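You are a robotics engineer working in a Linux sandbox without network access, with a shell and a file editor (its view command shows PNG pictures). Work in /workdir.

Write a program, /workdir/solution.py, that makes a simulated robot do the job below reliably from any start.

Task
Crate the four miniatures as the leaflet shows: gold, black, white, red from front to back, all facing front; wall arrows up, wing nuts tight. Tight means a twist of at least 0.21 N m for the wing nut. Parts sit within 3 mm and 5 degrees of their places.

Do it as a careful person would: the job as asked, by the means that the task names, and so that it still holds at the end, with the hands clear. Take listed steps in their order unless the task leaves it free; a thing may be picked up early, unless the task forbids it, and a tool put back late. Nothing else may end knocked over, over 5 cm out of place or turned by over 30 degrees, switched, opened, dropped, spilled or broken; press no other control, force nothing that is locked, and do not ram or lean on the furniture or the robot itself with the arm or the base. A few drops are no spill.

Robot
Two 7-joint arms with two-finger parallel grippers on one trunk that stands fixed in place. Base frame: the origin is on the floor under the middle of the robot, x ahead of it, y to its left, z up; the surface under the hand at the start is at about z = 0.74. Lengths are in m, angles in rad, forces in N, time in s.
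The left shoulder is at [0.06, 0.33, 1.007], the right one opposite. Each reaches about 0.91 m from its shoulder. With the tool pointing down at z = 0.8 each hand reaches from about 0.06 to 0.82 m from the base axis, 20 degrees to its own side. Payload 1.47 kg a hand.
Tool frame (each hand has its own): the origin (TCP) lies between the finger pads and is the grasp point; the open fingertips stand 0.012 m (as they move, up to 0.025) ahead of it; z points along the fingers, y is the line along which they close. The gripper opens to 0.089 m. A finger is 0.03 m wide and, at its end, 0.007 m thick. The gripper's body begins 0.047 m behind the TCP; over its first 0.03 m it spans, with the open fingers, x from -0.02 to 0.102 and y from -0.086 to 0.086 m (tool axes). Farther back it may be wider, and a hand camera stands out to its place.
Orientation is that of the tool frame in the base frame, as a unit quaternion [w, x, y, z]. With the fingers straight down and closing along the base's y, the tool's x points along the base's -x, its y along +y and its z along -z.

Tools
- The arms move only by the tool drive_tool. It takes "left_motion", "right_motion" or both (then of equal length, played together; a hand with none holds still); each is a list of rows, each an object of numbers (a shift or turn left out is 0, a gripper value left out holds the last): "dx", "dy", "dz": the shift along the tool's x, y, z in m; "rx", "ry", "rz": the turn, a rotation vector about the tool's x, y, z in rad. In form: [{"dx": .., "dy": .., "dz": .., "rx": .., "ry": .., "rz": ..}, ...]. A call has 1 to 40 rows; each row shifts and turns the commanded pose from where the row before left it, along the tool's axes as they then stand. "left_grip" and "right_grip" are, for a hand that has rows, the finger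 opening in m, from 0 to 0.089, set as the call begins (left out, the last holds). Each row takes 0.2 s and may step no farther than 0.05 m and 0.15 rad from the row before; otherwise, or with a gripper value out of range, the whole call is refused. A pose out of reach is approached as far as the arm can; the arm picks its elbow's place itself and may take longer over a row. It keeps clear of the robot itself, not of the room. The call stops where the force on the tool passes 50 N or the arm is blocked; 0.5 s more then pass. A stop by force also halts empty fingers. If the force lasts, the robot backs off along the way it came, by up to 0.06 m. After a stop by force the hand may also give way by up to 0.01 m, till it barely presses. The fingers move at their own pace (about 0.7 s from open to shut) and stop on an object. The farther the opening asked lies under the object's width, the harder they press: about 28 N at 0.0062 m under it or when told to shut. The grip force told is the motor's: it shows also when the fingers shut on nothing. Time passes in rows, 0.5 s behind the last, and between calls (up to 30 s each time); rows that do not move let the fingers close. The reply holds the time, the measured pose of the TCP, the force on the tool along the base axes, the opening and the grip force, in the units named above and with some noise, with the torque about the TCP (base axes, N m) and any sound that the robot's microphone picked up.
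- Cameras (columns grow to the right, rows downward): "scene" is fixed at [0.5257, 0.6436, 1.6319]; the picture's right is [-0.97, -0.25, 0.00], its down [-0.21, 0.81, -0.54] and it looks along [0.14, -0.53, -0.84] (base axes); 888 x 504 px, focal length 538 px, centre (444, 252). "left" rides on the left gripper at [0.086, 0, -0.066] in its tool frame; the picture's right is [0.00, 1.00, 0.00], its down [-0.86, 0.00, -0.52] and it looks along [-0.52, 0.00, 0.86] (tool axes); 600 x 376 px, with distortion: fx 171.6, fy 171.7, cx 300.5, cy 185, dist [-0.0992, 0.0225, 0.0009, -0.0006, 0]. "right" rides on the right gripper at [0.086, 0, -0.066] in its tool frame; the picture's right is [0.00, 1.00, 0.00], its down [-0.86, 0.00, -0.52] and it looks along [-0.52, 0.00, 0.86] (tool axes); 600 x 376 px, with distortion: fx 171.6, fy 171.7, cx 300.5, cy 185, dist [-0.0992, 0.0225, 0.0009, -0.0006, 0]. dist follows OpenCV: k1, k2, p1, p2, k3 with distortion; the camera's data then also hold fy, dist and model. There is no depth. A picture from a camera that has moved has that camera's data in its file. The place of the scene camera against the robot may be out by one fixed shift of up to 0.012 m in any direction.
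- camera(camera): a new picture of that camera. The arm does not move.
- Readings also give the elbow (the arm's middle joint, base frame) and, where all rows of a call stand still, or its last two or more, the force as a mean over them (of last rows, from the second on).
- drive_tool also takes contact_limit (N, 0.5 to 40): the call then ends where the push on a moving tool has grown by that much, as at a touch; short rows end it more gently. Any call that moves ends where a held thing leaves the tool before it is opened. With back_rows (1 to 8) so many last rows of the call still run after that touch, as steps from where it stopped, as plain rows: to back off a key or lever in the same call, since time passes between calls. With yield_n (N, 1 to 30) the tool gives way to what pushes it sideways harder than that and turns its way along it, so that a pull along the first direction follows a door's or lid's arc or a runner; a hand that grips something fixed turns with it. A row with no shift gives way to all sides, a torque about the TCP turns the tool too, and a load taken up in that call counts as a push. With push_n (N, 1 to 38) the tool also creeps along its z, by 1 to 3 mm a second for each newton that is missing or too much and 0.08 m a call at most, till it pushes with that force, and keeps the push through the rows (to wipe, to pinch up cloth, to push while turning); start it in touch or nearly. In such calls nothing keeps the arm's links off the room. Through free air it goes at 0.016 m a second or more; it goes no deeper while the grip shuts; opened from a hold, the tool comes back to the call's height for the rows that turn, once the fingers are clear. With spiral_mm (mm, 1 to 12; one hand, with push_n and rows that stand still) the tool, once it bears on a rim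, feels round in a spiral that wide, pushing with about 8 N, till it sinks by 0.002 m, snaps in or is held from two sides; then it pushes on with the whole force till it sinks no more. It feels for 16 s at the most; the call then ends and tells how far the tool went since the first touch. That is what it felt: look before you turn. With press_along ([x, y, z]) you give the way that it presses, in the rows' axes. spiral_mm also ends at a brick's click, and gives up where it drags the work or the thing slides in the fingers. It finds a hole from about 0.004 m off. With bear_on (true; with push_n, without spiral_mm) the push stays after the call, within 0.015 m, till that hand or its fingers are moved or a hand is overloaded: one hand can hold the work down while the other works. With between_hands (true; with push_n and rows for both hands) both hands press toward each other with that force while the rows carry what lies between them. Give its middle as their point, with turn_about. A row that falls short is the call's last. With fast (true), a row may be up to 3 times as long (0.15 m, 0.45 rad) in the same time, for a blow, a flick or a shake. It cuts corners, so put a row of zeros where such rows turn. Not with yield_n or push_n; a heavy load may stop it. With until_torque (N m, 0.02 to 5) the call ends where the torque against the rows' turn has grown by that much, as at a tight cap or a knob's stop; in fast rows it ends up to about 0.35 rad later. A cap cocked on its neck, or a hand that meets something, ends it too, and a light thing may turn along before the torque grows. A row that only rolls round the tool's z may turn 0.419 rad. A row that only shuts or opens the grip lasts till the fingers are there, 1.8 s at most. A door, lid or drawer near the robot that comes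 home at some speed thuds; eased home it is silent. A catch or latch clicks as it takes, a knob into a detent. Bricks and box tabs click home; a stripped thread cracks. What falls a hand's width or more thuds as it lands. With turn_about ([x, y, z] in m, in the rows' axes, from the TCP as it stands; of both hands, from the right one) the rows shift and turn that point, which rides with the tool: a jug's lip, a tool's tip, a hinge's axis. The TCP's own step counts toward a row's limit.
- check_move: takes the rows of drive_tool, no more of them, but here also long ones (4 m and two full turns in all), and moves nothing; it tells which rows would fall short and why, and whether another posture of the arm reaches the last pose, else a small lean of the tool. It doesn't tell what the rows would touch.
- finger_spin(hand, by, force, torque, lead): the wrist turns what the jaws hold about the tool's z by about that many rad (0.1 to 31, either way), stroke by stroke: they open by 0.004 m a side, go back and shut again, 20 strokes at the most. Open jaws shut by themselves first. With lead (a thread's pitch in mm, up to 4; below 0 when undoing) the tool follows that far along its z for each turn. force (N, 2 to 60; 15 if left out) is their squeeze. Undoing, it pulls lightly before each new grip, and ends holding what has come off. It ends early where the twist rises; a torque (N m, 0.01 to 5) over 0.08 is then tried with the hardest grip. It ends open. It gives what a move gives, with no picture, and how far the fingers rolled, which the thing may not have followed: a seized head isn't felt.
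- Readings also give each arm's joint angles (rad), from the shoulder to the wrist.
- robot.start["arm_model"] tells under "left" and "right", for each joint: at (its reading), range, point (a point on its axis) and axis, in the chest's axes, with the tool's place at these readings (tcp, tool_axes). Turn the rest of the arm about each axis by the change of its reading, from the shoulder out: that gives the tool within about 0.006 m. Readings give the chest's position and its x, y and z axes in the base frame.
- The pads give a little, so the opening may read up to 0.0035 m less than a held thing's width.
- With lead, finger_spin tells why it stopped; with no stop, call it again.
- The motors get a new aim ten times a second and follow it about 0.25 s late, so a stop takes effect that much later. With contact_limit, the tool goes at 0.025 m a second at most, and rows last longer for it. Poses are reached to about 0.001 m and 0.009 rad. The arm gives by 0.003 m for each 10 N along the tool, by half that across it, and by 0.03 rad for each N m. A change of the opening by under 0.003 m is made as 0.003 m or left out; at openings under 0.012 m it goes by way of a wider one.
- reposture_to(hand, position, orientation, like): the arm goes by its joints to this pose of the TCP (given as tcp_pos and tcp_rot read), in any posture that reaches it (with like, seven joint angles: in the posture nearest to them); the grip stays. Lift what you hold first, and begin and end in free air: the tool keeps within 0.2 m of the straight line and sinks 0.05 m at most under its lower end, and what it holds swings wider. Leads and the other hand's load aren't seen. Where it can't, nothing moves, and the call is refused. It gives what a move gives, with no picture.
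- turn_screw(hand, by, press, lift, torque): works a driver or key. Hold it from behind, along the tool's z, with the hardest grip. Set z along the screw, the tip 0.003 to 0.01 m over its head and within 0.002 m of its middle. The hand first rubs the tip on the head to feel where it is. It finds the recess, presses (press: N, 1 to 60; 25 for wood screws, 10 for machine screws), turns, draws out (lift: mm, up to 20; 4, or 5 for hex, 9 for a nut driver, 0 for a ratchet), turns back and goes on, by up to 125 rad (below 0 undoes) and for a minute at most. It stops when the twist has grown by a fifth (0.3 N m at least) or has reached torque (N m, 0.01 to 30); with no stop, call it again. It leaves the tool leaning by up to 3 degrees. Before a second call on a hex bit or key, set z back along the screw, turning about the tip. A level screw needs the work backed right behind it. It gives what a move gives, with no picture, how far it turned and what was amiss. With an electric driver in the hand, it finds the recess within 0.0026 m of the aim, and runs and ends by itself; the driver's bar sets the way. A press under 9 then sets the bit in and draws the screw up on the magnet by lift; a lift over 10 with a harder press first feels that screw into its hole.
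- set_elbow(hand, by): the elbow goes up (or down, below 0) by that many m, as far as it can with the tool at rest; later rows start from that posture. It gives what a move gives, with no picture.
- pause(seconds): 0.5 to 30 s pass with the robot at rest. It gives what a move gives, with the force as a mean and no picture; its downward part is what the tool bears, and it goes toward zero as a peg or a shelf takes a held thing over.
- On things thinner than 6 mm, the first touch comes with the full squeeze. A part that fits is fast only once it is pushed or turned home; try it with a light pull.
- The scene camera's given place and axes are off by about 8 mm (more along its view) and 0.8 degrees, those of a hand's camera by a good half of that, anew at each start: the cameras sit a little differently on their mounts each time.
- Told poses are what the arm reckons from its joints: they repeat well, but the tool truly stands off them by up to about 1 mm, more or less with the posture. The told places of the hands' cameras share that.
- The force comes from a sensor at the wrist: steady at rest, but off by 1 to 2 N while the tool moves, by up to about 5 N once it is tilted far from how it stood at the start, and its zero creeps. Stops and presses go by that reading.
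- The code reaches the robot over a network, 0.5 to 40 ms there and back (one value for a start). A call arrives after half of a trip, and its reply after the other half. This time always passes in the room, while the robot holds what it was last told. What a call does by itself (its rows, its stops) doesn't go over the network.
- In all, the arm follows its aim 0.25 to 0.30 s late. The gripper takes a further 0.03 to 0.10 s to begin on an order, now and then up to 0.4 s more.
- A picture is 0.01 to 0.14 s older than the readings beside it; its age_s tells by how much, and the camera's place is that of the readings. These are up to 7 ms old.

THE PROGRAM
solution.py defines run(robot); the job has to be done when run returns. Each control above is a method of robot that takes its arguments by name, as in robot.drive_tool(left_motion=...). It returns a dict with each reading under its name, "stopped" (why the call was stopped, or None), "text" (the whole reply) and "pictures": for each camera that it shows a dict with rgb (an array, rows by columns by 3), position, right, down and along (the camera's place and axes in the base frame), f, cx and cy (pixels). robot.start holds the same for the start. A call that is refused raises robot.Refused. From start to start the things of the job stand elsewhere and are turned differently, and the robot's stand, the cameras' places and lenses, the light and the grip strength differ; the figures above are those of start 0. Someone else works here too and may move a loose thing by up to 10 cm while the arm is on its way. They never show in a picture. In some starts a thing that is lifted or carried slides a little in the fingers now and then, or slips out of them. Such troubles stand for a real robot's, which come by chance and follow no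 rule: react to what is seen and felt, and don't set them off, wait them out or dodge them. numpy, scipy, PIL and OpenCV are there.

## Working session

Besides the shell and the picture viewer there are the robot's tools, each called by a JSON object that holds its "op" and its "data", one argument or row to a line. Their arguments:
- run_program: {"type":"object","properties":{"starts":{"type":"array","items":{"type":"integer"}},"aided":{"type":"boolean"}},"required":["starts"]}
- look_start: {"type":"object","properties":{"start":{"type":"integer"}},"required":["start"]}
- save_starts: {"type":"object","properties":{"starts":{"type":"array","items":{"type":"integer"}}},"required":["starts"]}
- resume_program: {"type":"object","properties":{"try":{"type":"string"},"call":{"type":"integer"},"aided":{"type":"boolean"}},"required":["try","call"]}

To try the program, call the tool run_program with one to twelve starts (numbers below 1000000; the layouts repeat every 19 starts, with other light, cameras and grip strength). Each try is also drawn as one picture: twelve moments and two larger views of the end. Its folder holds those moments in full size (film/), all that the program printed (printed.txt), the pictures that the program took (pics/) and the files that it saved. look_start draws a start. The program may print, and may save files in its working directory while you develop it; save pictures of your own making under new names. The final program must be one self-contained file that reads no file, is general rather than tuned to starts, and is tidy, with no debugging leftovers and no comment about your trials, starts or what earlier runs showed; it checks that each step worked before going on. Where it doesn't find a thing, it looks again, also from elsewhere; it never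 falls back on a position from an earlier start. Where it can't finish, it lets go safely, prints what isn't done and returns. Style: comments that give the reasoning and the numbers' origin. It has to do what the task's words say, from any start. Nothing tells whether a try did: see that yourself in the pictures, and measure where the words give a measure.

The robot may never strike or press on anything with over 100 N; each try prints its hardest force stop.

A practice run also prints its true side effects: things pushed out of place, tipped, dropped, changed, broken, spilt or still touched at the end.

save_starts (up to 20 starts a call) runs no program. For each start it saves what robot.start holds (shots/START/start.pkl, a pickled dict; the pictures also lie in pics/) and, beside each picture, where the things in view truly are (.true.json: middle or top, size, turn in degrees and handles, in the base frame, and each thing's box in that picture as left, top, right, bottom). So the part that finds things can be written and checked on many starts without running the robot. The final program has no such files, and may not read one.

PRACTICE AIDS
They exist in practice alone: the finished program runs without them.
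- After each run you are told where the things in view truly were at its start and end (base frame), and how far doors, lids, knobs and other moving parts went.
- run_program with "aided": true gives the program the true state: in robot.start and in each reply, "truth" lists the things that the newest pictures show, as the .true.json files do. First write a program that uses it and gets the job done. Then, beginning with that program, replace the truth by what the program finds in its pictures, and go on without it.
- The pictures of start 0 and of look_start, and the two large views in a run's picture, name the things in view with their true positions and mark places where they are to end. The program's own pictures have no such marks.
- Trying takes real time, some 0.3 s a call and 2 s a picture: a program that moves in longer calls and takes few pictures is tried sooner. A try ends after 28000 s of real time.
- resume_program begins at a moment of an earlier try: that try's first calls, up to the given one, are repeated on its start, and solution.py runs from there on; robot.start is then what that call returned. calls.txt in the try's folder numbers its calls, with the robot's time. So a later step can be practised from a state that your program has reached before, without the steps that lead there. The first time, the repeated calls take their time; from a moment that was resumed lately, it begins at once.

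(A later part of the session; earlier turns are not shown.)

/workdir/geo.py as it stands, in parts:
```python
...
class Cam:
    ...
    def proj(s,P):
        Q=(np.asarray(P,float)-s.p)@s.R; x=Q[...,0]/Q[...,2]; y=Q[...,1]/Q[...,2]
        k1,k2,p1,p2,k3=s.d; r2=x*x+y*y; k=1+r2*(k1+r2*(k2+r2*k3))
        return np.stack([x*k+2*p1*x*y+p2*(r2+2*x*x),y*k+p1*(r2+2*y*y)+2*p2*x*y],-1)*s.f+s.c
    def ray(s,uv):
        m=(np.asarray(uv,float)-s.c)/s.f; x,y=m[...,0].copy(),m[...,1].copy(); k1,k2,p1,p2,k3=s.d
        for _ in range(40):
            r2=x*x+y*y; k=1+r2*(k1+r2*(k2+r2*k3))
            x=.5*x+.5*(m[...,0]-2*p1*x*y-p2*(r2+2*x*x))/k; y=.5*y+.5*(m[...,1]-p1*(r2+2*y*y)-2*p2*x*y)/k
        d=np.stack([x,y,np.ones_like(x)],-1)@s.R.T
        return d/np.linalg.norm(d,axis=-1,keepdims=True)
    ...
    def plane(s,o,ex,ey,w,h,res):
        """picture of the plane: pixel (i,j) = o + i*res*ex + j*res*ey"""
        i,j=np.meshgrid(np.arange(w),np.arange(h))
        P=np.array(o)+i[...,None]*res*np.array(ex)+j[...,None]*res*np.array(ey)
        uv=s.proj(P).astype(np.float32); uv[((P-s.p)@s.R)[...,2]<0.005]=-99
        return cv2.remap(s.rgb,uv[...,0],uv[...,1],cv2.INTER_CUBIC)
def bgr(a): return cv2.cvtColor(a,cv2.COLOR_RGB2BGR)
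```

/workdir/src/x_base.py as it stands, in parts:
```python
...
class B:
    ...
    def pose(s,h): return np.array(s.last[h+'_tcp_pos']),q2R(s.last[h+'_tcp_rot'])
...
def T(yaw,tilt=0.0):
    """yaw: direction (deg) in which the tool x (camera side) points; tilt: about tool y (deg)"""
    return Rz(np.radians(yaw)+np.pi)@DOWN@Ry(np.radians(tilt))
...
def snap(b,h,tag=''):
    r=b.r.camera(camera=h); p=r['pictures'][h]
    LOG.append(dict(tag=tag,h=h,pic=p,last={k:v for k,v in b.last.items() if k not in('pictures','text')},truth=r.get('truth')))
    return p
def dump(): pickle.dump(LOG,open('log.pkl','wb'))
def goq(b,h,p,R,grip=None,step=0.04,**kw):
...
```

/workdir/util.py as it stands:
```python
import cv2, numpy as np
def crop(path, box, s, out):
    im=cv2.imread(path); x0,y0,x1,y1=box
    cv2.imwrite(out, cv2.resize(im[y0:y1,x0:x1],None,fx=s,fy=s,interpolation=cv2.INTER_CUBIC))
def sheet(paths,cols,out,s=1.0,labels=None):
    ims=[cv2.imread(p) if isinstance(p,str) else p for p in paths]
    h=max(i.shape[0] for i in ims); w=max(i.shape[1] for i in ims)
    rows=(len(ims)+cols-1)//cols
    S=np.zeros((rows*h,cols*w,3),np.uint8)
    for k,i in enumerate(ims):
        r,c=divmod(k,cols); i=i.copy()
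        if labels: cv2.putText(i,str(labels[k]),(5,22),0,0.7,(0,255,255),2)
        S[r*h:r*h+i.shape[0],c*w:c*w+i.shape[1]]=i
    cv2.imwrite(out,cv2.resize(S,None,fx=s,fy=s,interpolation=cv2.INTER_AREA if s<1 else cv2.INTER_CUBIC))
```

View /workdir/v/a.png

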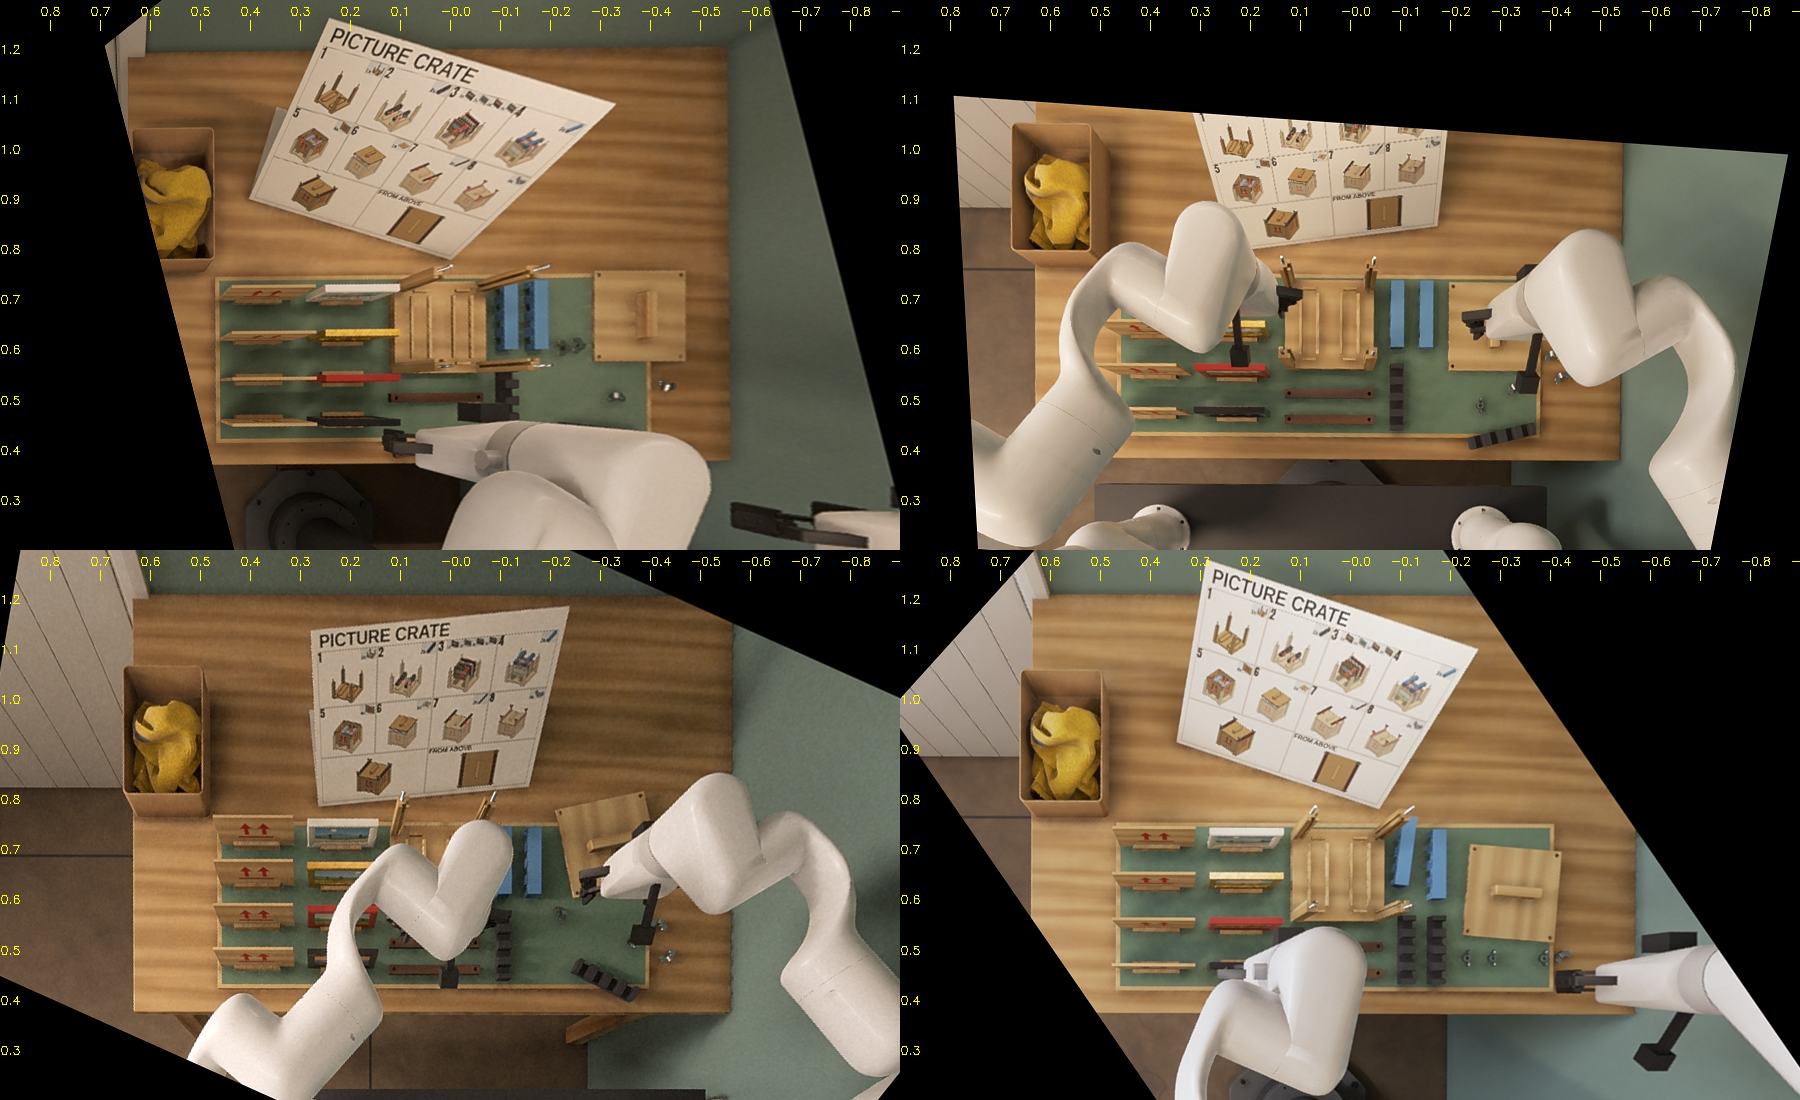

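```bash
cd /workdir; cat > kin.py <<'E'
import numpy as np
from scipy.spatial.transform import Rotation as Rot
def rot(axis,a):
    x,y,z=axis; c,s=np.cos(a),np.sin(a); C=1-c
    return np.array([[c+x*x*C,x*y*C-z*s,x*z*C+y*s],[y*x*C+z*s,c+y*y*C,y*z*C-x*s],[z*x*C-y*s,z*y*C+x*s,c+z*z*C]])
PTS=np.array([[0,0,0],[0,0,0],[0,0,.293],[.0525,0,.293],[-.025,0,.6355],[-.025,0,.6355],[-.101,0,.7325],[-.101,0,.8823]])
LIM=np.array([[-3.05433, 3.05433], [-2.02458, 2.05949], [-3.05433, 3.05433], [-0.05236, 3.15905], [-3.05433, 3.05433], [-1.65806, 3.10669], [-3.05433, 3.05433]])
def fk(h,q):
    s=1 if h=='right' else -1
    R=np.eye(3); p=np.array([.06,-.33*s,1.007]); P=[];A=[];Rs=[]
    for j in range(7):
        if j: p=p+R@(PTS[j]-PTS[j-1])
        a=np.array([0,1.,0]) if j%2 else np.array([0,0,s*1.])
        P.append(p);A.append(R@a); R=R@rot(a,q[j]); Rs.append(R)
    return p+R@(PTS[7]-PTS[6]),R@np.diag([-1.,-1,1]),np.array(P),np.array(A),Rs
def ik(h,p,R,q0,qn=None,it=200):
    q=np.array(q0,float)
    for _ in range(it):
        t,Rt,P,A,_=fk(h,q)
        e=np.r_[p-t,Rot.from_matrix(R@Rt.T).as_rotvec()*0.3]
        J=np.r_[np.cross(A,t-P).T,A.T*0.3]
        Ji=J.T@np.linalg.inv(J@J.T+1e-5*np.eye(6))
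        dq=Ji@e
        if qn is not None:
            w=np.array([0,0,1,0,1,0,0]); dq+=(np.eye(7)-Ji@J)@(w*(qn-q))*0.5
        q+=dq*min(1,0.3/(abs(dq).max()+1e-12))
        if abs(dq).max()<1e-5:break
    return q,np.linalg.norm(e)
def planar(h,p,R):
    s=1 if h=='right' else -1
    az=np.arctan2(p[1]+.33*s,p[0]-.06); yaw=np.arctan2(R[1,0],R[0,0])
    q7=(az-yaw+np.pi)%(2*np.pi)-np.pi
    q,e=ik(h,np.array(p,float),R,[s*az,0.2,0,1.7,0,1.2,s*q7],np.zeros(7))
    q[6]=(q[6]+np.pi)%(2*np.pi)-np.pi
    return q,e
E
python3 -c "
from kin import *
np.set_printoptions(precision=3,suppress=True)
t,R,P,A,_=fk('right',[1.052, -0.764, -0.747, 2.253, -0.496, 1.508, -2.971]);print(t,R,P,A,sep='\n')
t,R,P,A,_=fk('left',[1.323, -0.454, -0.899, 2.152, -0.363, 1.302, -2.566]);print(t,R)
exec(open('src/x_base.py').read())
print(planar('left',[.5,0,.95],T(0)),planar('right',[.5,0,.95],T(90)))
"; cat runs/003_start3/calls.txt | head -3; python3 -c "
from util import *
sheet(['runs/003_start3/film/02_6s.png','shots/4/pics/000_scene.png'],1,'v/a.png',1.5)"; ls runs/003_start3/film
```

```text
[ 0.394 -0.332  1.046]
[[-0.948 -0.319  0.004]
 [-0.319  0.948 -0.004]
 [-0.002 -0.005 -1.   ]]
[[ 0.06  -0.33   1.007]
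 [ 0.06  -0.33   1.007]
 [-0.041 -0.506  1.219]
 [ 0.004 -0.5    1.245]
 [ 0.326 -0.367  1.292]
 [ 0.326 -0.367  1.292]
 [ 0.393 -0.331  1.196]]
[[ 0.     0.     1.   ]
 [-0.868  0.496  0.   ]
 [-0.343 -0.601  0.722]
 [-0.394  0.79   0.47 ]
 [ 0.878  0.474 -0.061]
 [-0.476  0.88  -0.006]
 [ 0.004 -0.004 -1.   ]]
[0.447 0.227 1.017] [[-1.     0.001 -0.   ]
 [ 0.001  1.    -0.001]
 [ 0.    -0.001 -1.   ]]
(array([ 0.644,  0.28 ,  0.   ,  1.735, -0.   ,  1.126,  0.644]), np.float64(8.14436436778339e-09)) (array([ 0.644,  0.28 ,  0.   ,  1.735, -0.   ,  1.126, -0.927]), np.float64(8.144364367783392e-09))
1 2.2 s drive_tool
2 4.3 s drive_tool
3 4.3 s camera
00_0s.png
01_6s.png
02_6s.png
03_12s.png
04_17s.png
05_17s.png
06_23s.png
07_23s.png
08_28s.png
09_35s.png
10_35s.png
11_38s.png
```

View /workdir/v/a.png

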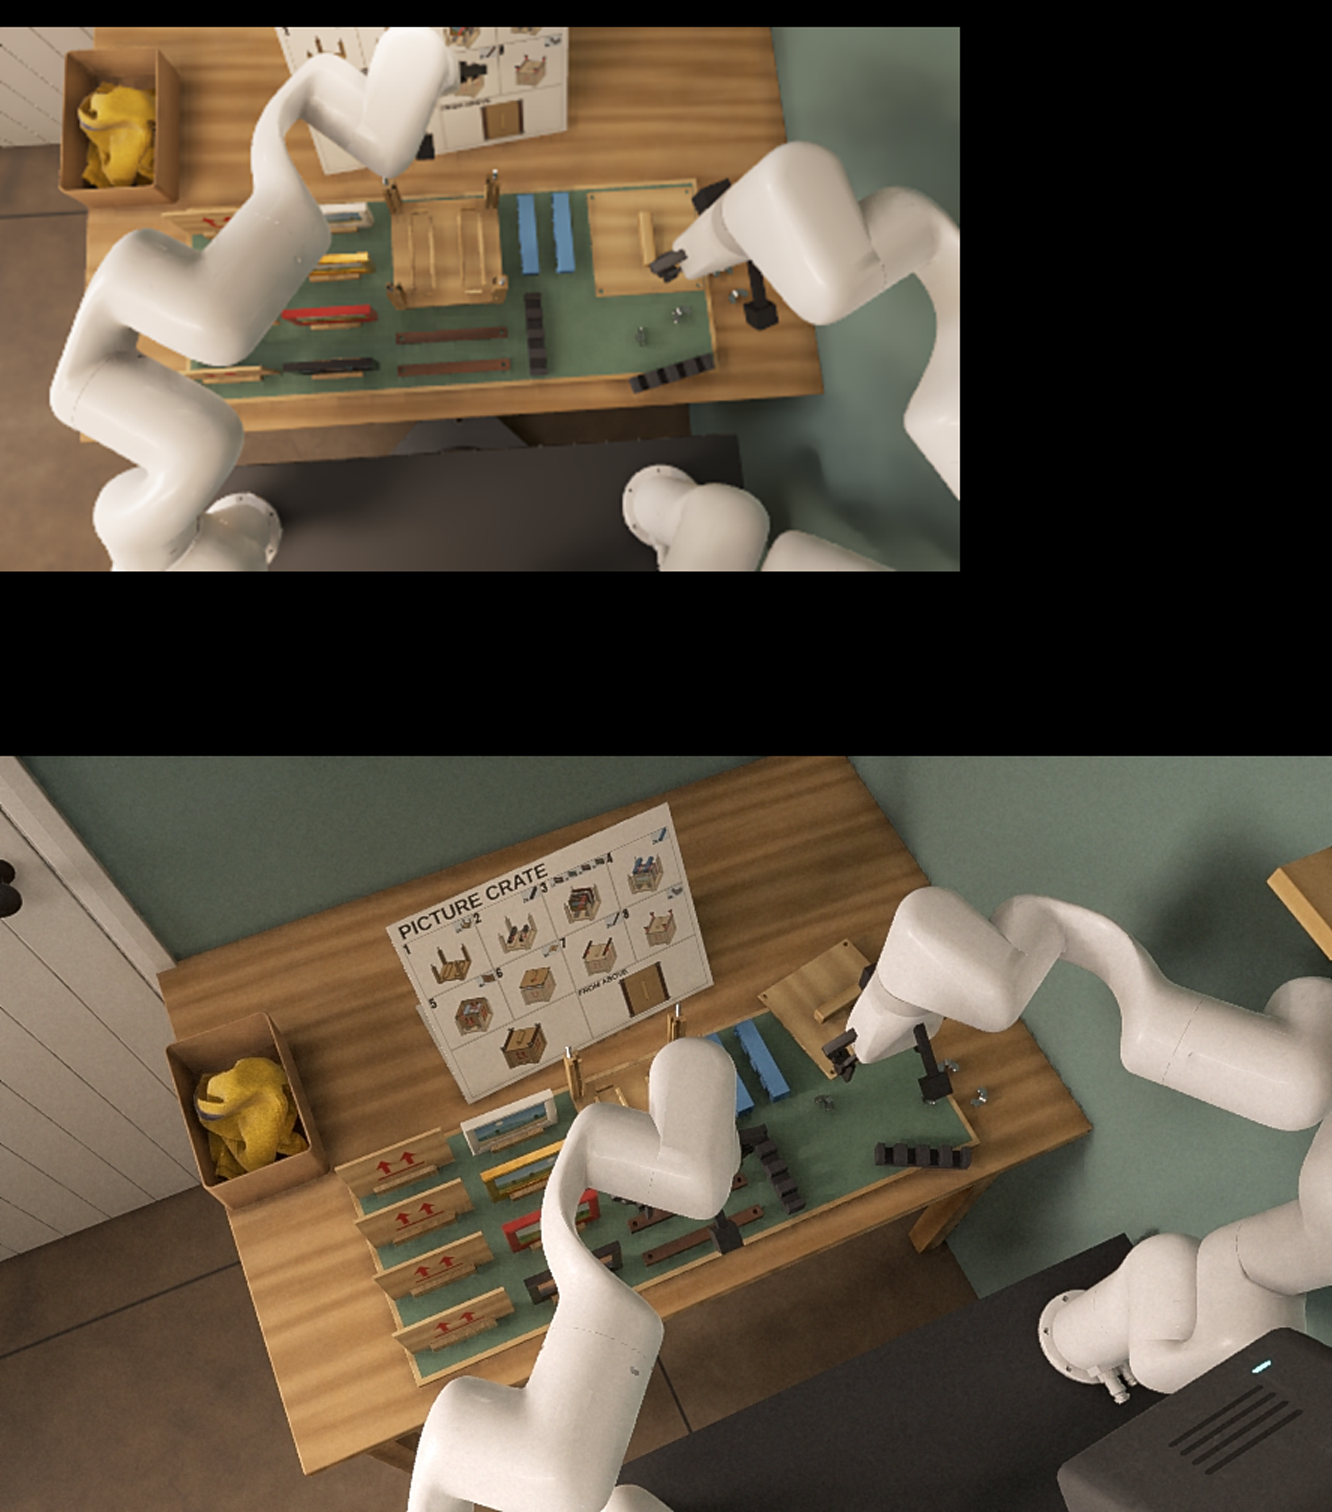

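```bash
cd /workdir; cat >> src/x_base.py <<'E'
sys.path.insert(0,'/workdir')
import kin
def R2q(R):
    x,y,z,w=Rot.from_matrix(R).as_quat(); return [float(w),float(x),float(y),float(z)]
def jump(b,h,p,R,verbose=False):
    q,e=kin.planar(h,p,R); t0=b.last['time']; t=time.time()
    b.last=b.r.reposture_to(hand=h,position=[float(v) for v in p],orientation=R2q(R),like=[float(v) for v in np.clip(q,kin.LIM[:,0],kin.LIM[:,1])])
    pp,Rq=b.pose(h)
    if verbose: print('jump',np.round(p,3),'dq',np.round(np.array(b.last[h+'_joint angles'])-q,2),'err %.1f mm %.2f deg'%(np.linalg.norm(pp-p)*1000,np.degrees(Rot.from_matrix(Rq@R.T).magnitude())),'dt %.1f real %.1f'%(b.last['time']-t0,time.time()-t),b.last['stopped'] or '')
E
cat > src/x3.py <<'E'
def run(robot):
    b=B(robot); C=np.array([0.497,-0.015,0])
    jump(b,'right',[0.35,-0.33,1.05],T(60),True); print(b.last['text'][:200])
    for h,yaws in (('left',(90,45,0,-45,-90,-135,-180)),('right',(-90,-45,0,45,90,135,180))):
      for yaw in yaws:
        for k,(r,z,t) in enumerate(((0.0,0.96,0),(-0.07,0.94,0),(0.04,0.95,15))):
            d=np.array([np.cos(np.radians(yaw)),np.sin(np.radians(yaw)),0])
            if k==0: jump(b,h,C+r*d+[0,0,z],T(yaw,t),True)
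            else: goq(b,h,C+r*d+[0,0,z],T(yaw,t))
            snap(b,h,'crate')
      if h=='left':
        for p,yaw in (([0.42,0.25,0.93],180),([0.40,0.25,0.92],-90),([0.40,0.25,0.92],0),([0.42,0.25,0.92],90),([0.28,0.25,0.92],0)):
            jump(b,h,p,T(yaw+(10 if yaw==180 else 0)),True); snap(b,h,'racks')
        jump(b,h,[0.3,0.4,1.05],T(0),True)
    for p,yaw in (([0.36,-0.2,0.85],160),([0.36,-0.25,0.80],90),([0.36,-0.36,0.80],90),([0.36,-0.36,0.80],0),([0.40,-0.36,0.80],150),([0.47,-0.25,0.85],-90),([0.47,-0.22,0.83],0)):
        jump(b,h,p,T(yaw),True); snap(b,h,'parts'); snap(b,'scene','arm')
    dump()
E
cat src/x_base.py src/x3.py > solution.py
```

```text
(no output)
```

{"op": "run_program", "data": {
  "starts": [3]
}}

```text
start 3: the program ran to its end; ended at 102 s after 117 calls; force stops 0; side effects: none; picture: runs/004_start3/film.png
truly, at the start (base frame, m): gold framed miniature middle [0.467, 0.17, 0.794], turned -90.0 degrees; crate wall middle [0.547, 0.335, 0.805], turned -90.0 degrees; black framed miniature middle [0.307, 0.17, 0.794], turned -90.0 degrees; crate wall middle [0.467, 0.335, 0.805], turned -90.0 degrees; white framed miniature middle [0.547, 0.17, 0.794], turned -90.0 degrees; crate wall middle [0.387, 0.335, 0.805], turned -90.0 degrees; red framed miniature middle [0.387, 0.17, 0.794], turned -90.0 degrees; crate wall middle [0.307, 0.335, 0.805], turned -90.0 degrees; black foam comb middle [0.342, -0.15, 0.762], turned -90.0 degrees; blue foam comb middle [0.507, -0.15, 0.761], turned -90.0 degrees; lid batten middle [0.349, -0.015, 0.755], turned 0.0 degrees; black foam comb middle [0.265, -0.362, 0.762], turned -166.0 degrees; blue foam comb middle [0.507, -0.208, 0.761], turned -90.0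 degrees; lid batten middle [0.297, -0.015, 0.755], turned 0.0 degrees; crate lid middle [0.487, -0.345, 0.763], turned -90.0 degrees; wing nut middle [0.431, -0.471, 0.747], turned -83.0 degrees
truly, at the end (base frame, m): gold framed miniature middle [0.467, 0.17, 0.794], turned -90.0 degrees; crate wall middle [0.547, 0.335, 0.805], turned -90.0 degrees; black framed miniature middle [0.307, 0.17, 0.794], turned -90.0 degrees; crate wall middle [0.467, 0.335, 0.805], turned -90.0 degrees; white framed miniature middle [0.547, 0.17, 0.794], turned -90.0 degrees; crate wall middle [0.387, 0.335, 0.805], turned -90.0 degrees; red framed miniature middle [0.387, 0.17, 0.794], turned -90.0 degrees; crate wall middle [0.307, 0.335, 0.805], turned -90.0 degrees; black foam comb middle [0.342, -0.15, 0.762], turned -90.0 degrees; blue foam comb middle [0.507, -0.152, 0.761], turned -90.0 degrees; lid batten middle [0.349, -0.015, 0.755], turned 0.0 degrees; black foam comb middle [0.265, -0.362, 0.762], turned -166.0 degrees; blue foam comb middle [0.507, -0.208, 0.761], turned -90.0 degrees; lid batten middle [0.297, -0.015, 0.755], turned 0.0 degrees; crate lid middle [0.487, -0.345, 0.763], turned -90.0 degrees; wing nut middle [0.431, -0.471, 0.747], turned -83.0 degrees
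7 -0.015  0.96 ] dq [-0.03  0.    0.03 -0.   -0.01  0.    0.01] err 0.3 mm 0.18 deg dt 1.5 real 1.1 
jump [ 0.497 -0.015  0.96 ] dq [-0.01 -0.    0.01  0.   -0.01  0.    0.  ] err 0.7 mm 0.16 deg dt 1.5 real 0.9 
jump [0.42 0.25 0.93] dq [ 0.03 -0.   -0.02  0.   -0.01  0.    0.  ] err 0.5 mm 0.13 deg dt 1.9 real 0.9 
jump [0.4  0.25 0.92] dq [ 0.01  0.   -0.   -0.   -0.    0.    0.  ] err 0.4 mm 0.14 deg dt 2.4 real 1.3 
jump [0.4  0.25 0.92] dq [-0.01  0.    0.01 -0.    0.01 -0.   -0.  ] err 0.3 mm 0.36 deg dt 2.5 real 1.5 
jump [0.42 0.25 0.92] dq [-0.04 -0.    0.03  0.    0.01 -0.   -0.01] err 0.5 mm 0.14 deg dt 2.5 real 1.2 
jump [0.28 0.25 0.92] dq [-0.01 -0.    0.01  0.    0.01 -0.   -0.  ] err 0.8 mm 0.11 deg dt 2.4 real 1.4 
jump [0.3  0.4  1.05] dq [ 0.   -0.   -0.01  0.   -0.   -0.    0.  ] err 0.2 mm 0.20 deg dt 1.4 real 0.8 
jump [ 0.497 -0.015  0.96 ] dq [-0.01  0.    0.01 -0.01 -0.    0.01  0.01] err 0.2 mm 0.28 deg dt 4.4 real 2.5 
jump [ 0.497 -0.015  0.96 ] dq [-0.07  0.    0.08 -0.   -0.02  0.    0.02] err 0.5 mm 0.24 deg dt 1.7 real 0.7 
jump [ 0.497 -0.015  0.96 ] dq [-0.08 -0.    0.09  0.   -0.02 -0.    0.01] err 0.2 mm 0.20 deg dt 1.8 real 1.0 
jump [ 0.497 -0.015  0.96 ] dq [-0.02 -0.    0.03  0.01 -0.01 -0.01  0.01] err 0.7 mm 0.34 deg dt 1.8 real 1.0 
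jump [ 0.497 -0.015  0.96 ] dq [-0.03 -0.    0.04  0.   -0.01  0.    0.01] err 0.7 mm 0.20 deg dt 1.6 real 0.8 
!go right [0.497 0.025 0.95 ] err 1.6 mm 0.4 deg None [0.531, 0.225, 0.087, 1.862, 0.25, 0.922, -1.091]
jump [ 0.497 -0.015  0.96 ] dq [-0.04  0.    0.05 -0.   -0.01  0.    0.01] err 0.7 mm 0.25 deg dt 1.5 real 0.7 
jump [ 0.497 -0.015  0.96 ] dq [-0.03  0.    0.03 -0.   -0.01 -0.    0.  ] err 0.8 mm 0.43 deg dt 1.5 real 1.0 
jump [ 0.36 -0.2   0.85] dq [ 0.   -0.02 -0.01  0.01  0.01 -0.   -0.02] err 4.3 mm 1.09 deg dt 1.9 real 1.6 
jump [ 0.36 -0.25  0.8 ] dq [-0.02 -0.    0.02  0.   -0.   -0.    0.  ] err 0.4 mm 0.23 deg dt 2.0 real 2.3 
jump [ 0.36 -0.36  0.8 ] dq [ 0.02 -0.   -0.03  0.   -0.02 -0.    0.01] err 0.7 mm 0.30 deg dt 1.3 real 0.8 
jump [ 0.36 -0.36  0.8 ] dq [-0.02 -0.    0.02  0.    0.01  0.   -0.  ] err 0.5 mm 0.11 deg dt 2.6 real 1.4 
jump [ 0.4  -0.36  0.8 ] dq [ 0.09 -0.   -0.09 -0.   -0.01  0.    0.01] err 0.5 mm 0.19 deg dt 3.7 real 2.2 
jump [ 0.47 -0.25  0.85] dq [-0.16 -0.    0.17  0.   -0.01 -0.    0.  ] err 0.6 mm 0.30 deg dt 5.7 real 3.4 
jump [ 0.47 -0.22  0.83] dq [-0.04  0.    0.04 -0.   -0.    0.    0.  ] err 0.4 mm 0.26 deg dt 2.5 real 1.1
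```

```bash
cd /workdir; python3 -c "
from util import *
from geo import *
L=pickle.load(open('runs/004_start3/log.pkl','rb'))
print([(i,l['tag'],l['h']) for i,l in enumerate(L) if l['tag']!='crate'])
sheet([bgr(L[i]['pic']['rgb']) for i in (26,27,28,33,38,39)],2,'v/a.png',1.6)
"
```

```text
[(21, 'racks', 'left'), (22, 'racks', 'left'), (23, 'racks', 'left'), (24, 'racks', 'left'), (25, 'racks', 'left'), (47, 'parts', 'right'), (48, 'arm', 'scene'), (49, 'parts', 'right'), (50, 'arm', 'scene'), (51, 'parts', 'right'), (52, 'arm', 'scene'), (53, 'parts', 'right'), (54, 'arm', 'scene'), (55, 'parts', 'right'), (56, 'arm', 'scene'), (57, 'parts', 'right'), (58, 'arm', 'scene'), (59, 'parts', 'right'), (60, 'arm', 'scene')]
```

View /workdir/v/a.png

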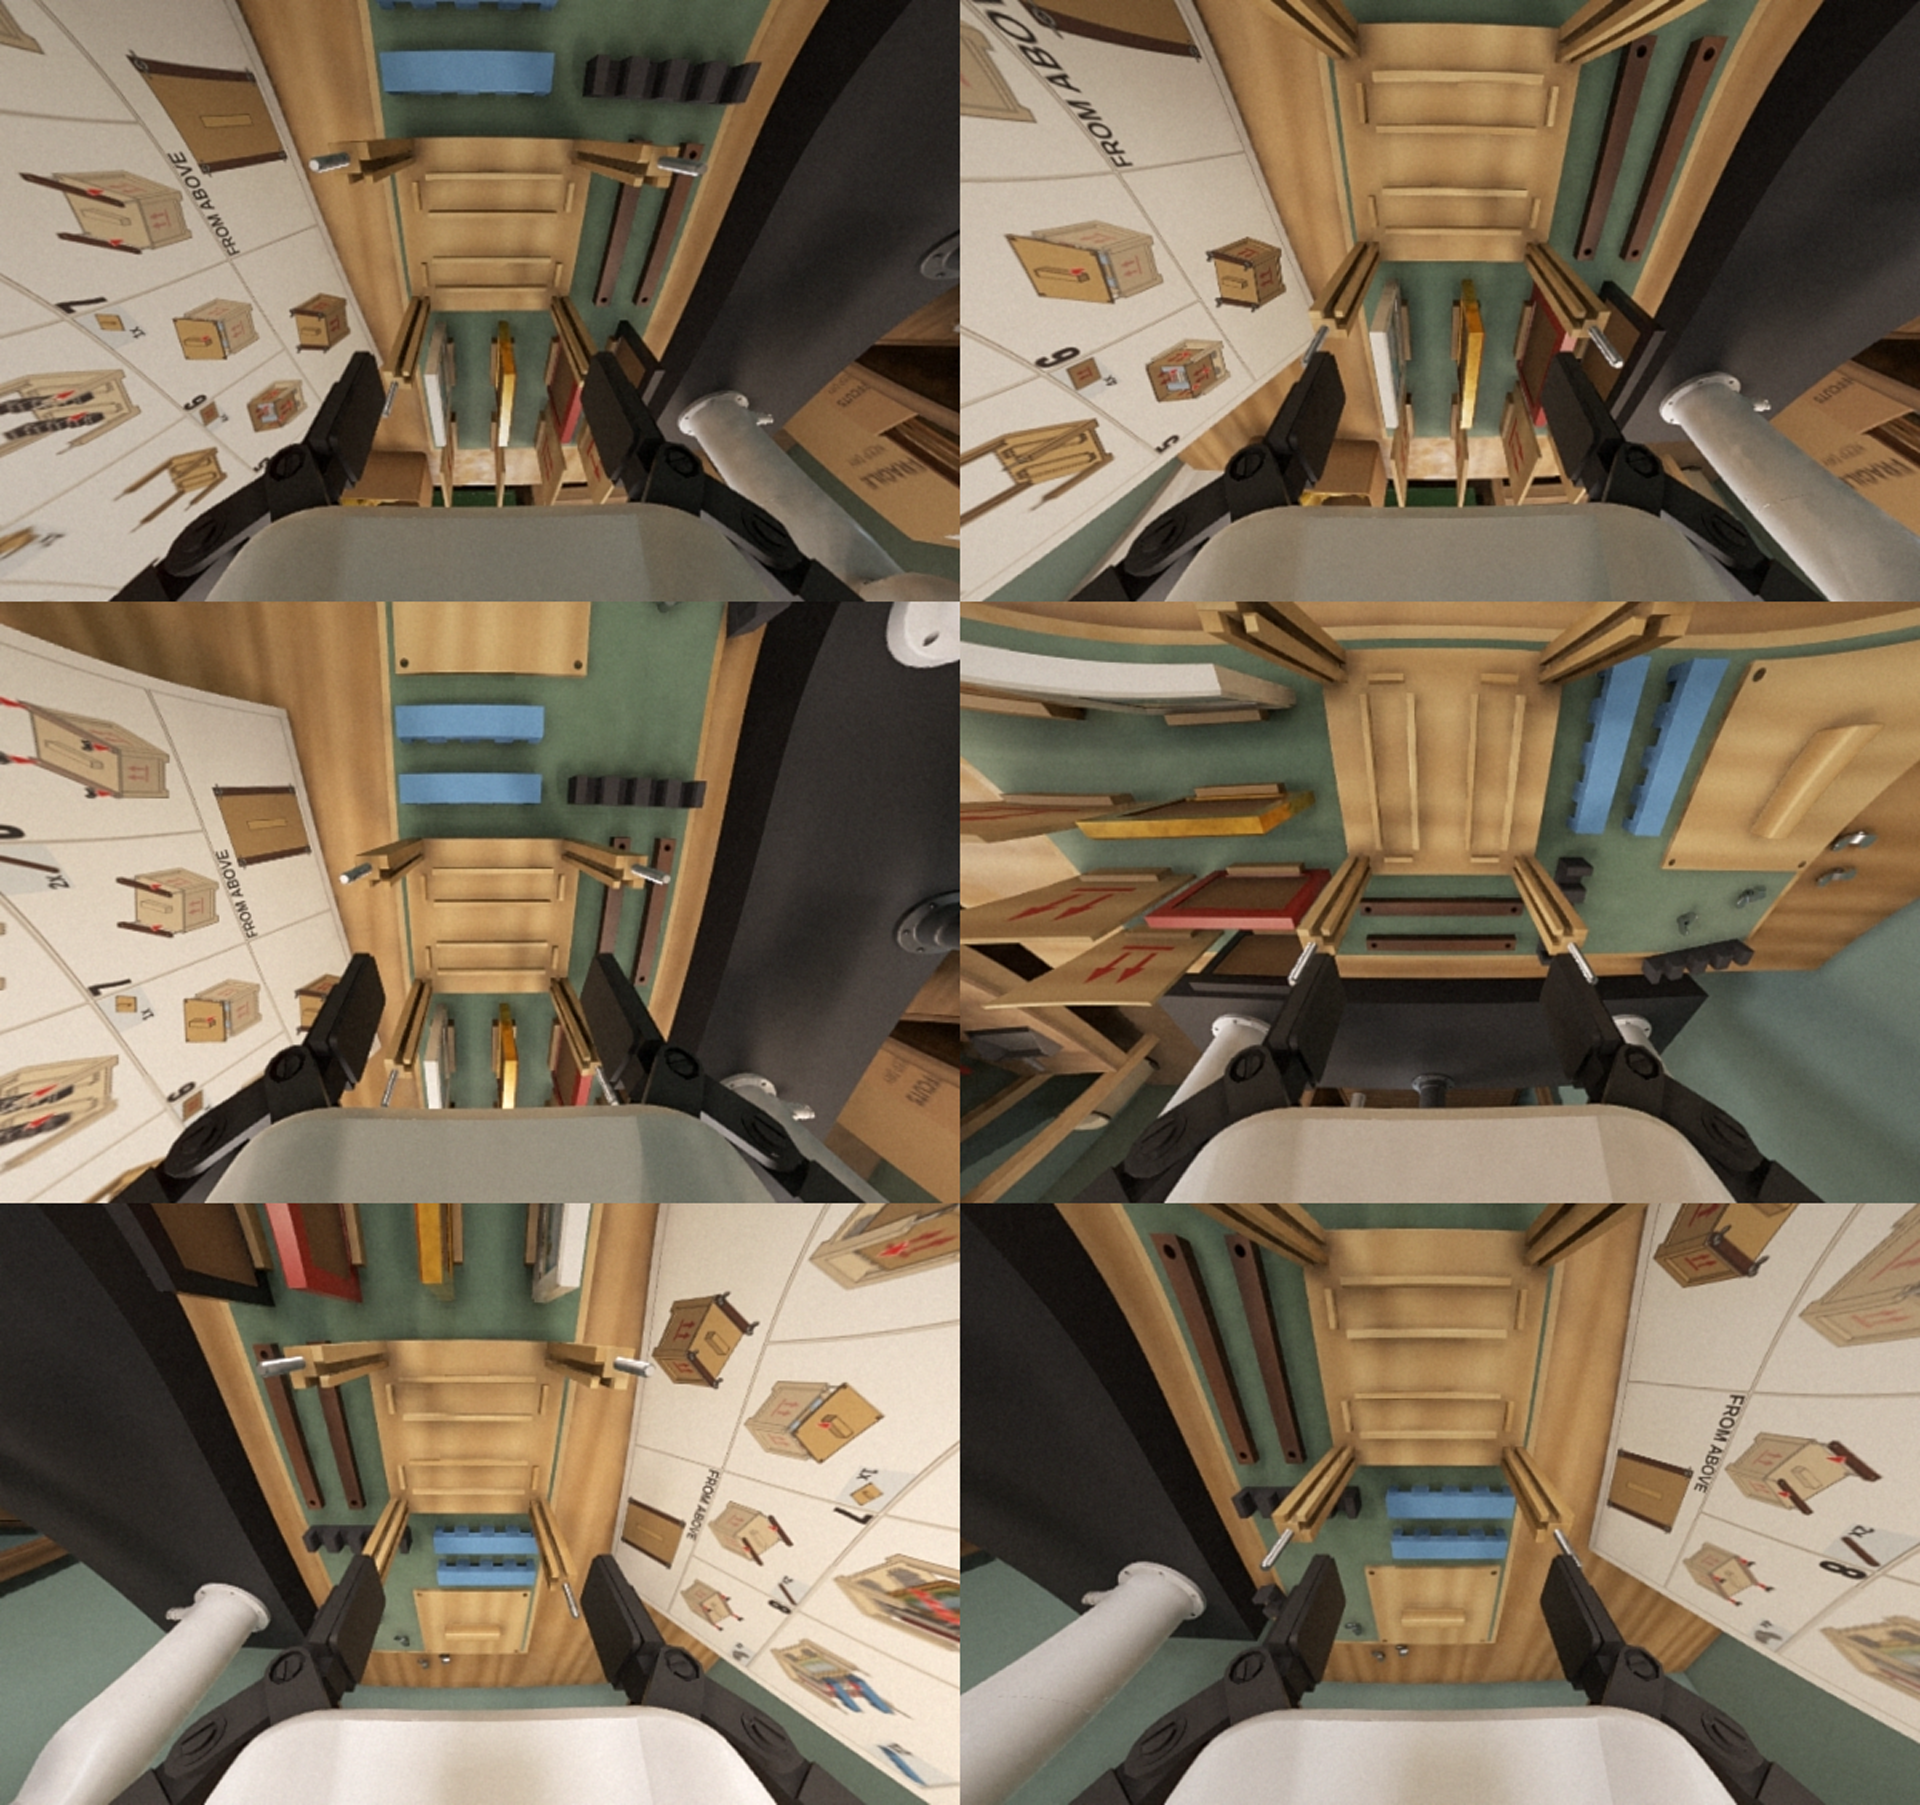

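```bash
cd /workdir; cat > ba.py <<'E'
from geo import *
from scipy.optimize import least_squares
import itertools,sys
def gmask():
    m=np.full((376,600),255,np.uint8)
    cv2.fillPoly(m,[np.array([[60,376],[120,310],[175,265],[215,210],[250,210],[255,265],[235,305],[370,305],[355,265],[358,210],[392,210],[435,265],[485,310],[550,376]])],0)
    m[:4]=0;m[:,:4]=0;m[:,-4:]=0
    return m
def tri(os_,ds):
    A=np.eye(3)-ds[:,:,None]*ds[:,None,:]
    return np.linalg.solve(A.sum(0),np.einsum('nij,nj->i',A,os_))
def tracks(pics,corr,tol):
    sift=cv2.SIFT_create(1500,contrastThreshold=0.015); F=[]
    for p in pics:
        k,d=sift.detectAndCompute(cv2.cvtColor(p['rgb'],cv2.COLOR_RGB2GRAY),gmask())
        c=Cam(p,corr); uv=np.array([a.pt for a in k])-0.25; sz=np.array([a.size for a in k]); ok=sz<9
        F.append((c,uv[ok],d[ok],c.ray(uv[ok]+.5)))
    bf=cv2.BFMatcher(); out=[]
    for i,j in itertools.combinations(range(len(pics)),2):
        ci,ui,di,ri=F[i];cj,uj,dj,rj=F[j]
        M=np.array([(m.queryIdx,m.trainIdx) for m,n in bf.knnMatch(di,dj,k=2) if m.distance<.72*n.distance])
        if len(M)==0: continue
        a,b=ri[M[:,0]],rj[M[:,1]]; n=np.cross(a,b); s=np.linalg.norm(n,axis=1); w=cj.p-ci.p
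        t=np.einsum('ij,ij->i',np.cross(w,b),n)/s**2; gap=abs(n@w)/s
        ok=(gap<tol*t)&(t>.05)&(t<.5)&(s>.1)
        out+=[(i,j,*ui[m[0]],*uj[m[1]]) for m in M[ok]]
    return np.array(out)
def resid(pics,M,corr,dint=np.zeros(5),per=None):
    I=M[:,0].astype(int);J=M[:,1].astype(int); a=np.zeros((len(M),3));b=a.copy();pa=a.copy();pb=a.copy()
    for k,p in enumerate(pics):
        c=Cam(p,corr if per is None else corr+per[k]); c.f=c.f+dint[0]; c.c=c.c+dint[1:3]; c.d=c.d+[dint[3],dint[4],0,0,0]
        a[I==k]=c.ray(M[I==k,2:4]);pa[I==k]=c.p;b[J==k]=c.ray(M[J==k,4:6]);pb[J==k]=c.p
    n=np.cross(a,b); s=np.linalg.norm(n,axis=1); w=pb-pa
    t=np.einsum('ij,ij->i',np.cross(w,b),n)/s**2;u=np.einsum('ij,ij->i',np.cross(w,a),n)/s**2
    return np.einsum('ij,ij->i',n,w)/s/np.hypot(t,u)*171.6
if __name__=='__main__':
    np.set_printoptions(precision=2,suppress=True,linewidth=150)
    L=pickle.load(open(sys.argv[1],'rb')); res={}
    for h in ('left','right'):
        pics=[l['pic'] for l in L if l['h']==h]
        M=tracks(pics,None,0.08); x=np.zeros(6)
        for fs in (2,.5,.3):
            x=least_squares(lambda x:resid(pics,M,x),x,loss='cauchy',f_scale=fs,x_scale=1e-3).x
        r=resid(pics,M,x); print(h,len(M),'mm',x[:3]*1e3,'deg',np.degrees(x[3:]),'mad',np.median(abs(r)))
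        M=M[abs(r)<1.5]
        y=least_squares(lambda y:resid(pics,M,y[:6],y[6:]),np.r_[x,np.zeros(5)],loss='cauchy',f_scale=.3,x_scale='jac').x
        print('  with intr',y[:3]*1e3,np.degrees(y[3:6]),y[6:9],y[9:]*100,np.median(abs(resid(pics,M,y[:6],y[6:]))))
        res[h]=x
    pickle.dump(res,open(sys.argv[1]+'.cal','wb'))
E
time python3 ba.py runs/004_start3/log.pkl
```

```text
left 5815 mm [ 1.26  0.54 -5.16] deg [-0.4  -0.01  0.15] mad 0.18990611186491094
  with intr [ 0.86  0.39 -5.29] [-0.4  -0.02  0.15] [ 0.15 -0.32 -0.13] [-0.06  0.02] 0.15843521934552152
right 5532 mm [-1.57 -0.76 -6.08] deg [-0.42  0.52 -0.02] mad 0.23836882467062945
  with intr [-2.16 -1.3  -6.23] [-0.43  0.52 -0.01] [ 0.35 -0.42 -0.25] [-0.03 -0.02] 0.19046896584138018
real	0m33.827s
user	0m37.766s
sys	0m0.930s
```

```bash
cd /workdir; cat > met.py <<'E'
from geo import *
from ba import gmask,tri
def load(run):
    L=pickle.load(open(f'runs/{run}/log.pkl','rb')); cal=pickle.load(open(f'runs/{run}/log.pkl.cal','rb'))
    return L,[Cam(l['pic'],cal.get(l['h'])) for l in L]
def grid(im,o,res,sx,sy,step=0.01):
    im=im.copy();h,w=im.shape[:2]
    for a in range(-100,100):
        u=(a*step-o[0])*sx/res
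        if 0<=u<w: cv2.line(im,(int(round(u)),0),(int(round(u)),8),(0,255,255)); cv2.putText(im,'%d'%round(a*step*1000),(int(u)-10,20),0,.35,(0,255,255))
        v=(a*step-o[1])*sy/res
        if 0<=v<h: cv2.line(im,(0,int(round(v))),(8,int(round(v))),(0,255,255)); cv2.putText(im,'%d'%round(a*step*1000),(10,int(v)+4),0,.35,(0,255,255))
    return im
def stack(cams,o,ex,ey,w,h,res):
    S=[]
    for c in cams:
        im=c.plane(o,ex,ey,w,h,res).astype(np.float32); keep=c.rgb; c.rgb=gmask(); m=c.plane(o,ex,ey,w,h,res); c.rgb=keep
        im[m<200]=np.nan; S.append(im)
    return np.array(S)
E
python3 -W ignore -c "
from met import *
from util import *
L,C=load('004_start3')
cs=[c for l,c in zip(L,C) if l['tag']=='crate' and l['h']=='right']
for name,o,n,zs in (('floor',[0.497-.06,-0.015-.06],120,np.arange(0.755,0.785,0.001)),('post',[0.497+.065,-0.015+.065],30,np.arange(0.86,0.92,0.001))):
  out=[]
  for z in zs:
    S=stack(cs,[*o,z],[1,0,0],[0,1,0],n,n,0.001).mean(-1); m=np.nanmean(S,0)
    out.append((round(z,3),round(float(np.nanmean(cv2.Laplacian(cv2.GaussianBlur(m,(0,0),1),cv2.CV_32F)**2)),2)))
  print(name,' '.join('%.3f:%.2f'%a for a in out))
"
```

```text
floor 0.755:1.15 0.756:1.15 0.757:1.12 0.758:1.05 0.759:0.97 0.760:0.90 0.761:0.85 0.762:0.84 0.763:0.86 0.764:0.91 0.765:1.02 0.766:1.19 0.767:1.47 0.768:1.92 0.769:2.57 0.770:3.43 0.771:4.49 0.772:5.66 0.773:6.83 0.774:7.85 0.775:8.58 0.776:8.94 0.777:8.89 0.778:8.46 0.779:7.74 0.780:6.83 0.781:5.84 0.782:4.87 0.783:4.00 0.784:3.25 0.785:2.63
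post 0.860:6.97 0.861:6.89 0.862:6.57 0.863:6.45 0.864:6.56 0.865:6.43 0.866:6.46 0.867:6.75 0.868:7.07 0.869:7.56 0.870:8.14 0.871:8.51 0.872:8.67 0.873:8.83 0.874:8.53 0.875:7.89 0.876:7.48 0.877:7.49 0.878:8.24 0.879:9.65 0.880:11.98 0.881:15.20 0.882:19.06 0.883:21.69 0.884:21.76 0.885:19.37 0.886:15.70 0.887:12.34 0.888:10.57 0.889:9.94 0.890:10.12 0.891:10.66 0.892:10.83 0.893:10.90 0.894:10.86 0.895:11.09 0.896:11.47 0.897:11.94 0.898:12.01 0.899:11.61 0.900:11.94 0.901:12.34 0.902:12.22 0.903:11.44 0.904:10.98 0.905:10.63 0.906:10.84 0.907:11.51 0.908:11.16 0.909:10.91 0.910:10.27 0.911:9.45 0.912:9.29 0.913:9.48 0.914:8.87 0.915:7.71 0.916:6.71 0.917:6.47 0.918:6.18 0.919:5.61 0.920:5.64
```

```bash
cd /workdir; python3 -W ignore -c "
from met import *
from util import *
L,C=load('004_start3')
cs=[c for l,c in zip(L,C) if l['tag']=='crate' and l['h']=='right']
res=.0002
S=stack(cs,[.497-.1,-.015-.1,.775],[1,0,0],[0,1,0],1000,1000,res)
a=grid(bgr(np.nanmedian(S,0).astype(np.uint8)),(-.1,-.1),res,1,1)
ims=[]
for sx,sy in ((-1,-1),(1,-1),(-1,1),(1,1)):
    o=np.array([sx*.08-.02,sy*.08-.02]); P=np.array([.497+sx*.08,-.015+sy*.08,.8835])
    cc=sorted(cs,key=lambda c:np.linalg.norm(c.p-P)+ (1 if not 20<c.proj(P)[1]<220 else 0))[:5]
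    S=stack(cc,[.497+o[0],-.015+o[1],.8835],[1,0,0],[0,1,0],500,500,.00008)
    ims.append(grid(bgr(np.nanmedian(S,0).astype(np.uint8)),o,.00008,1,1,.005))
sheet(ims,2,'v/b.png'); sheet([a,'v/b.png'],2,'v/a.png')
"
```

```text
(no output)
```

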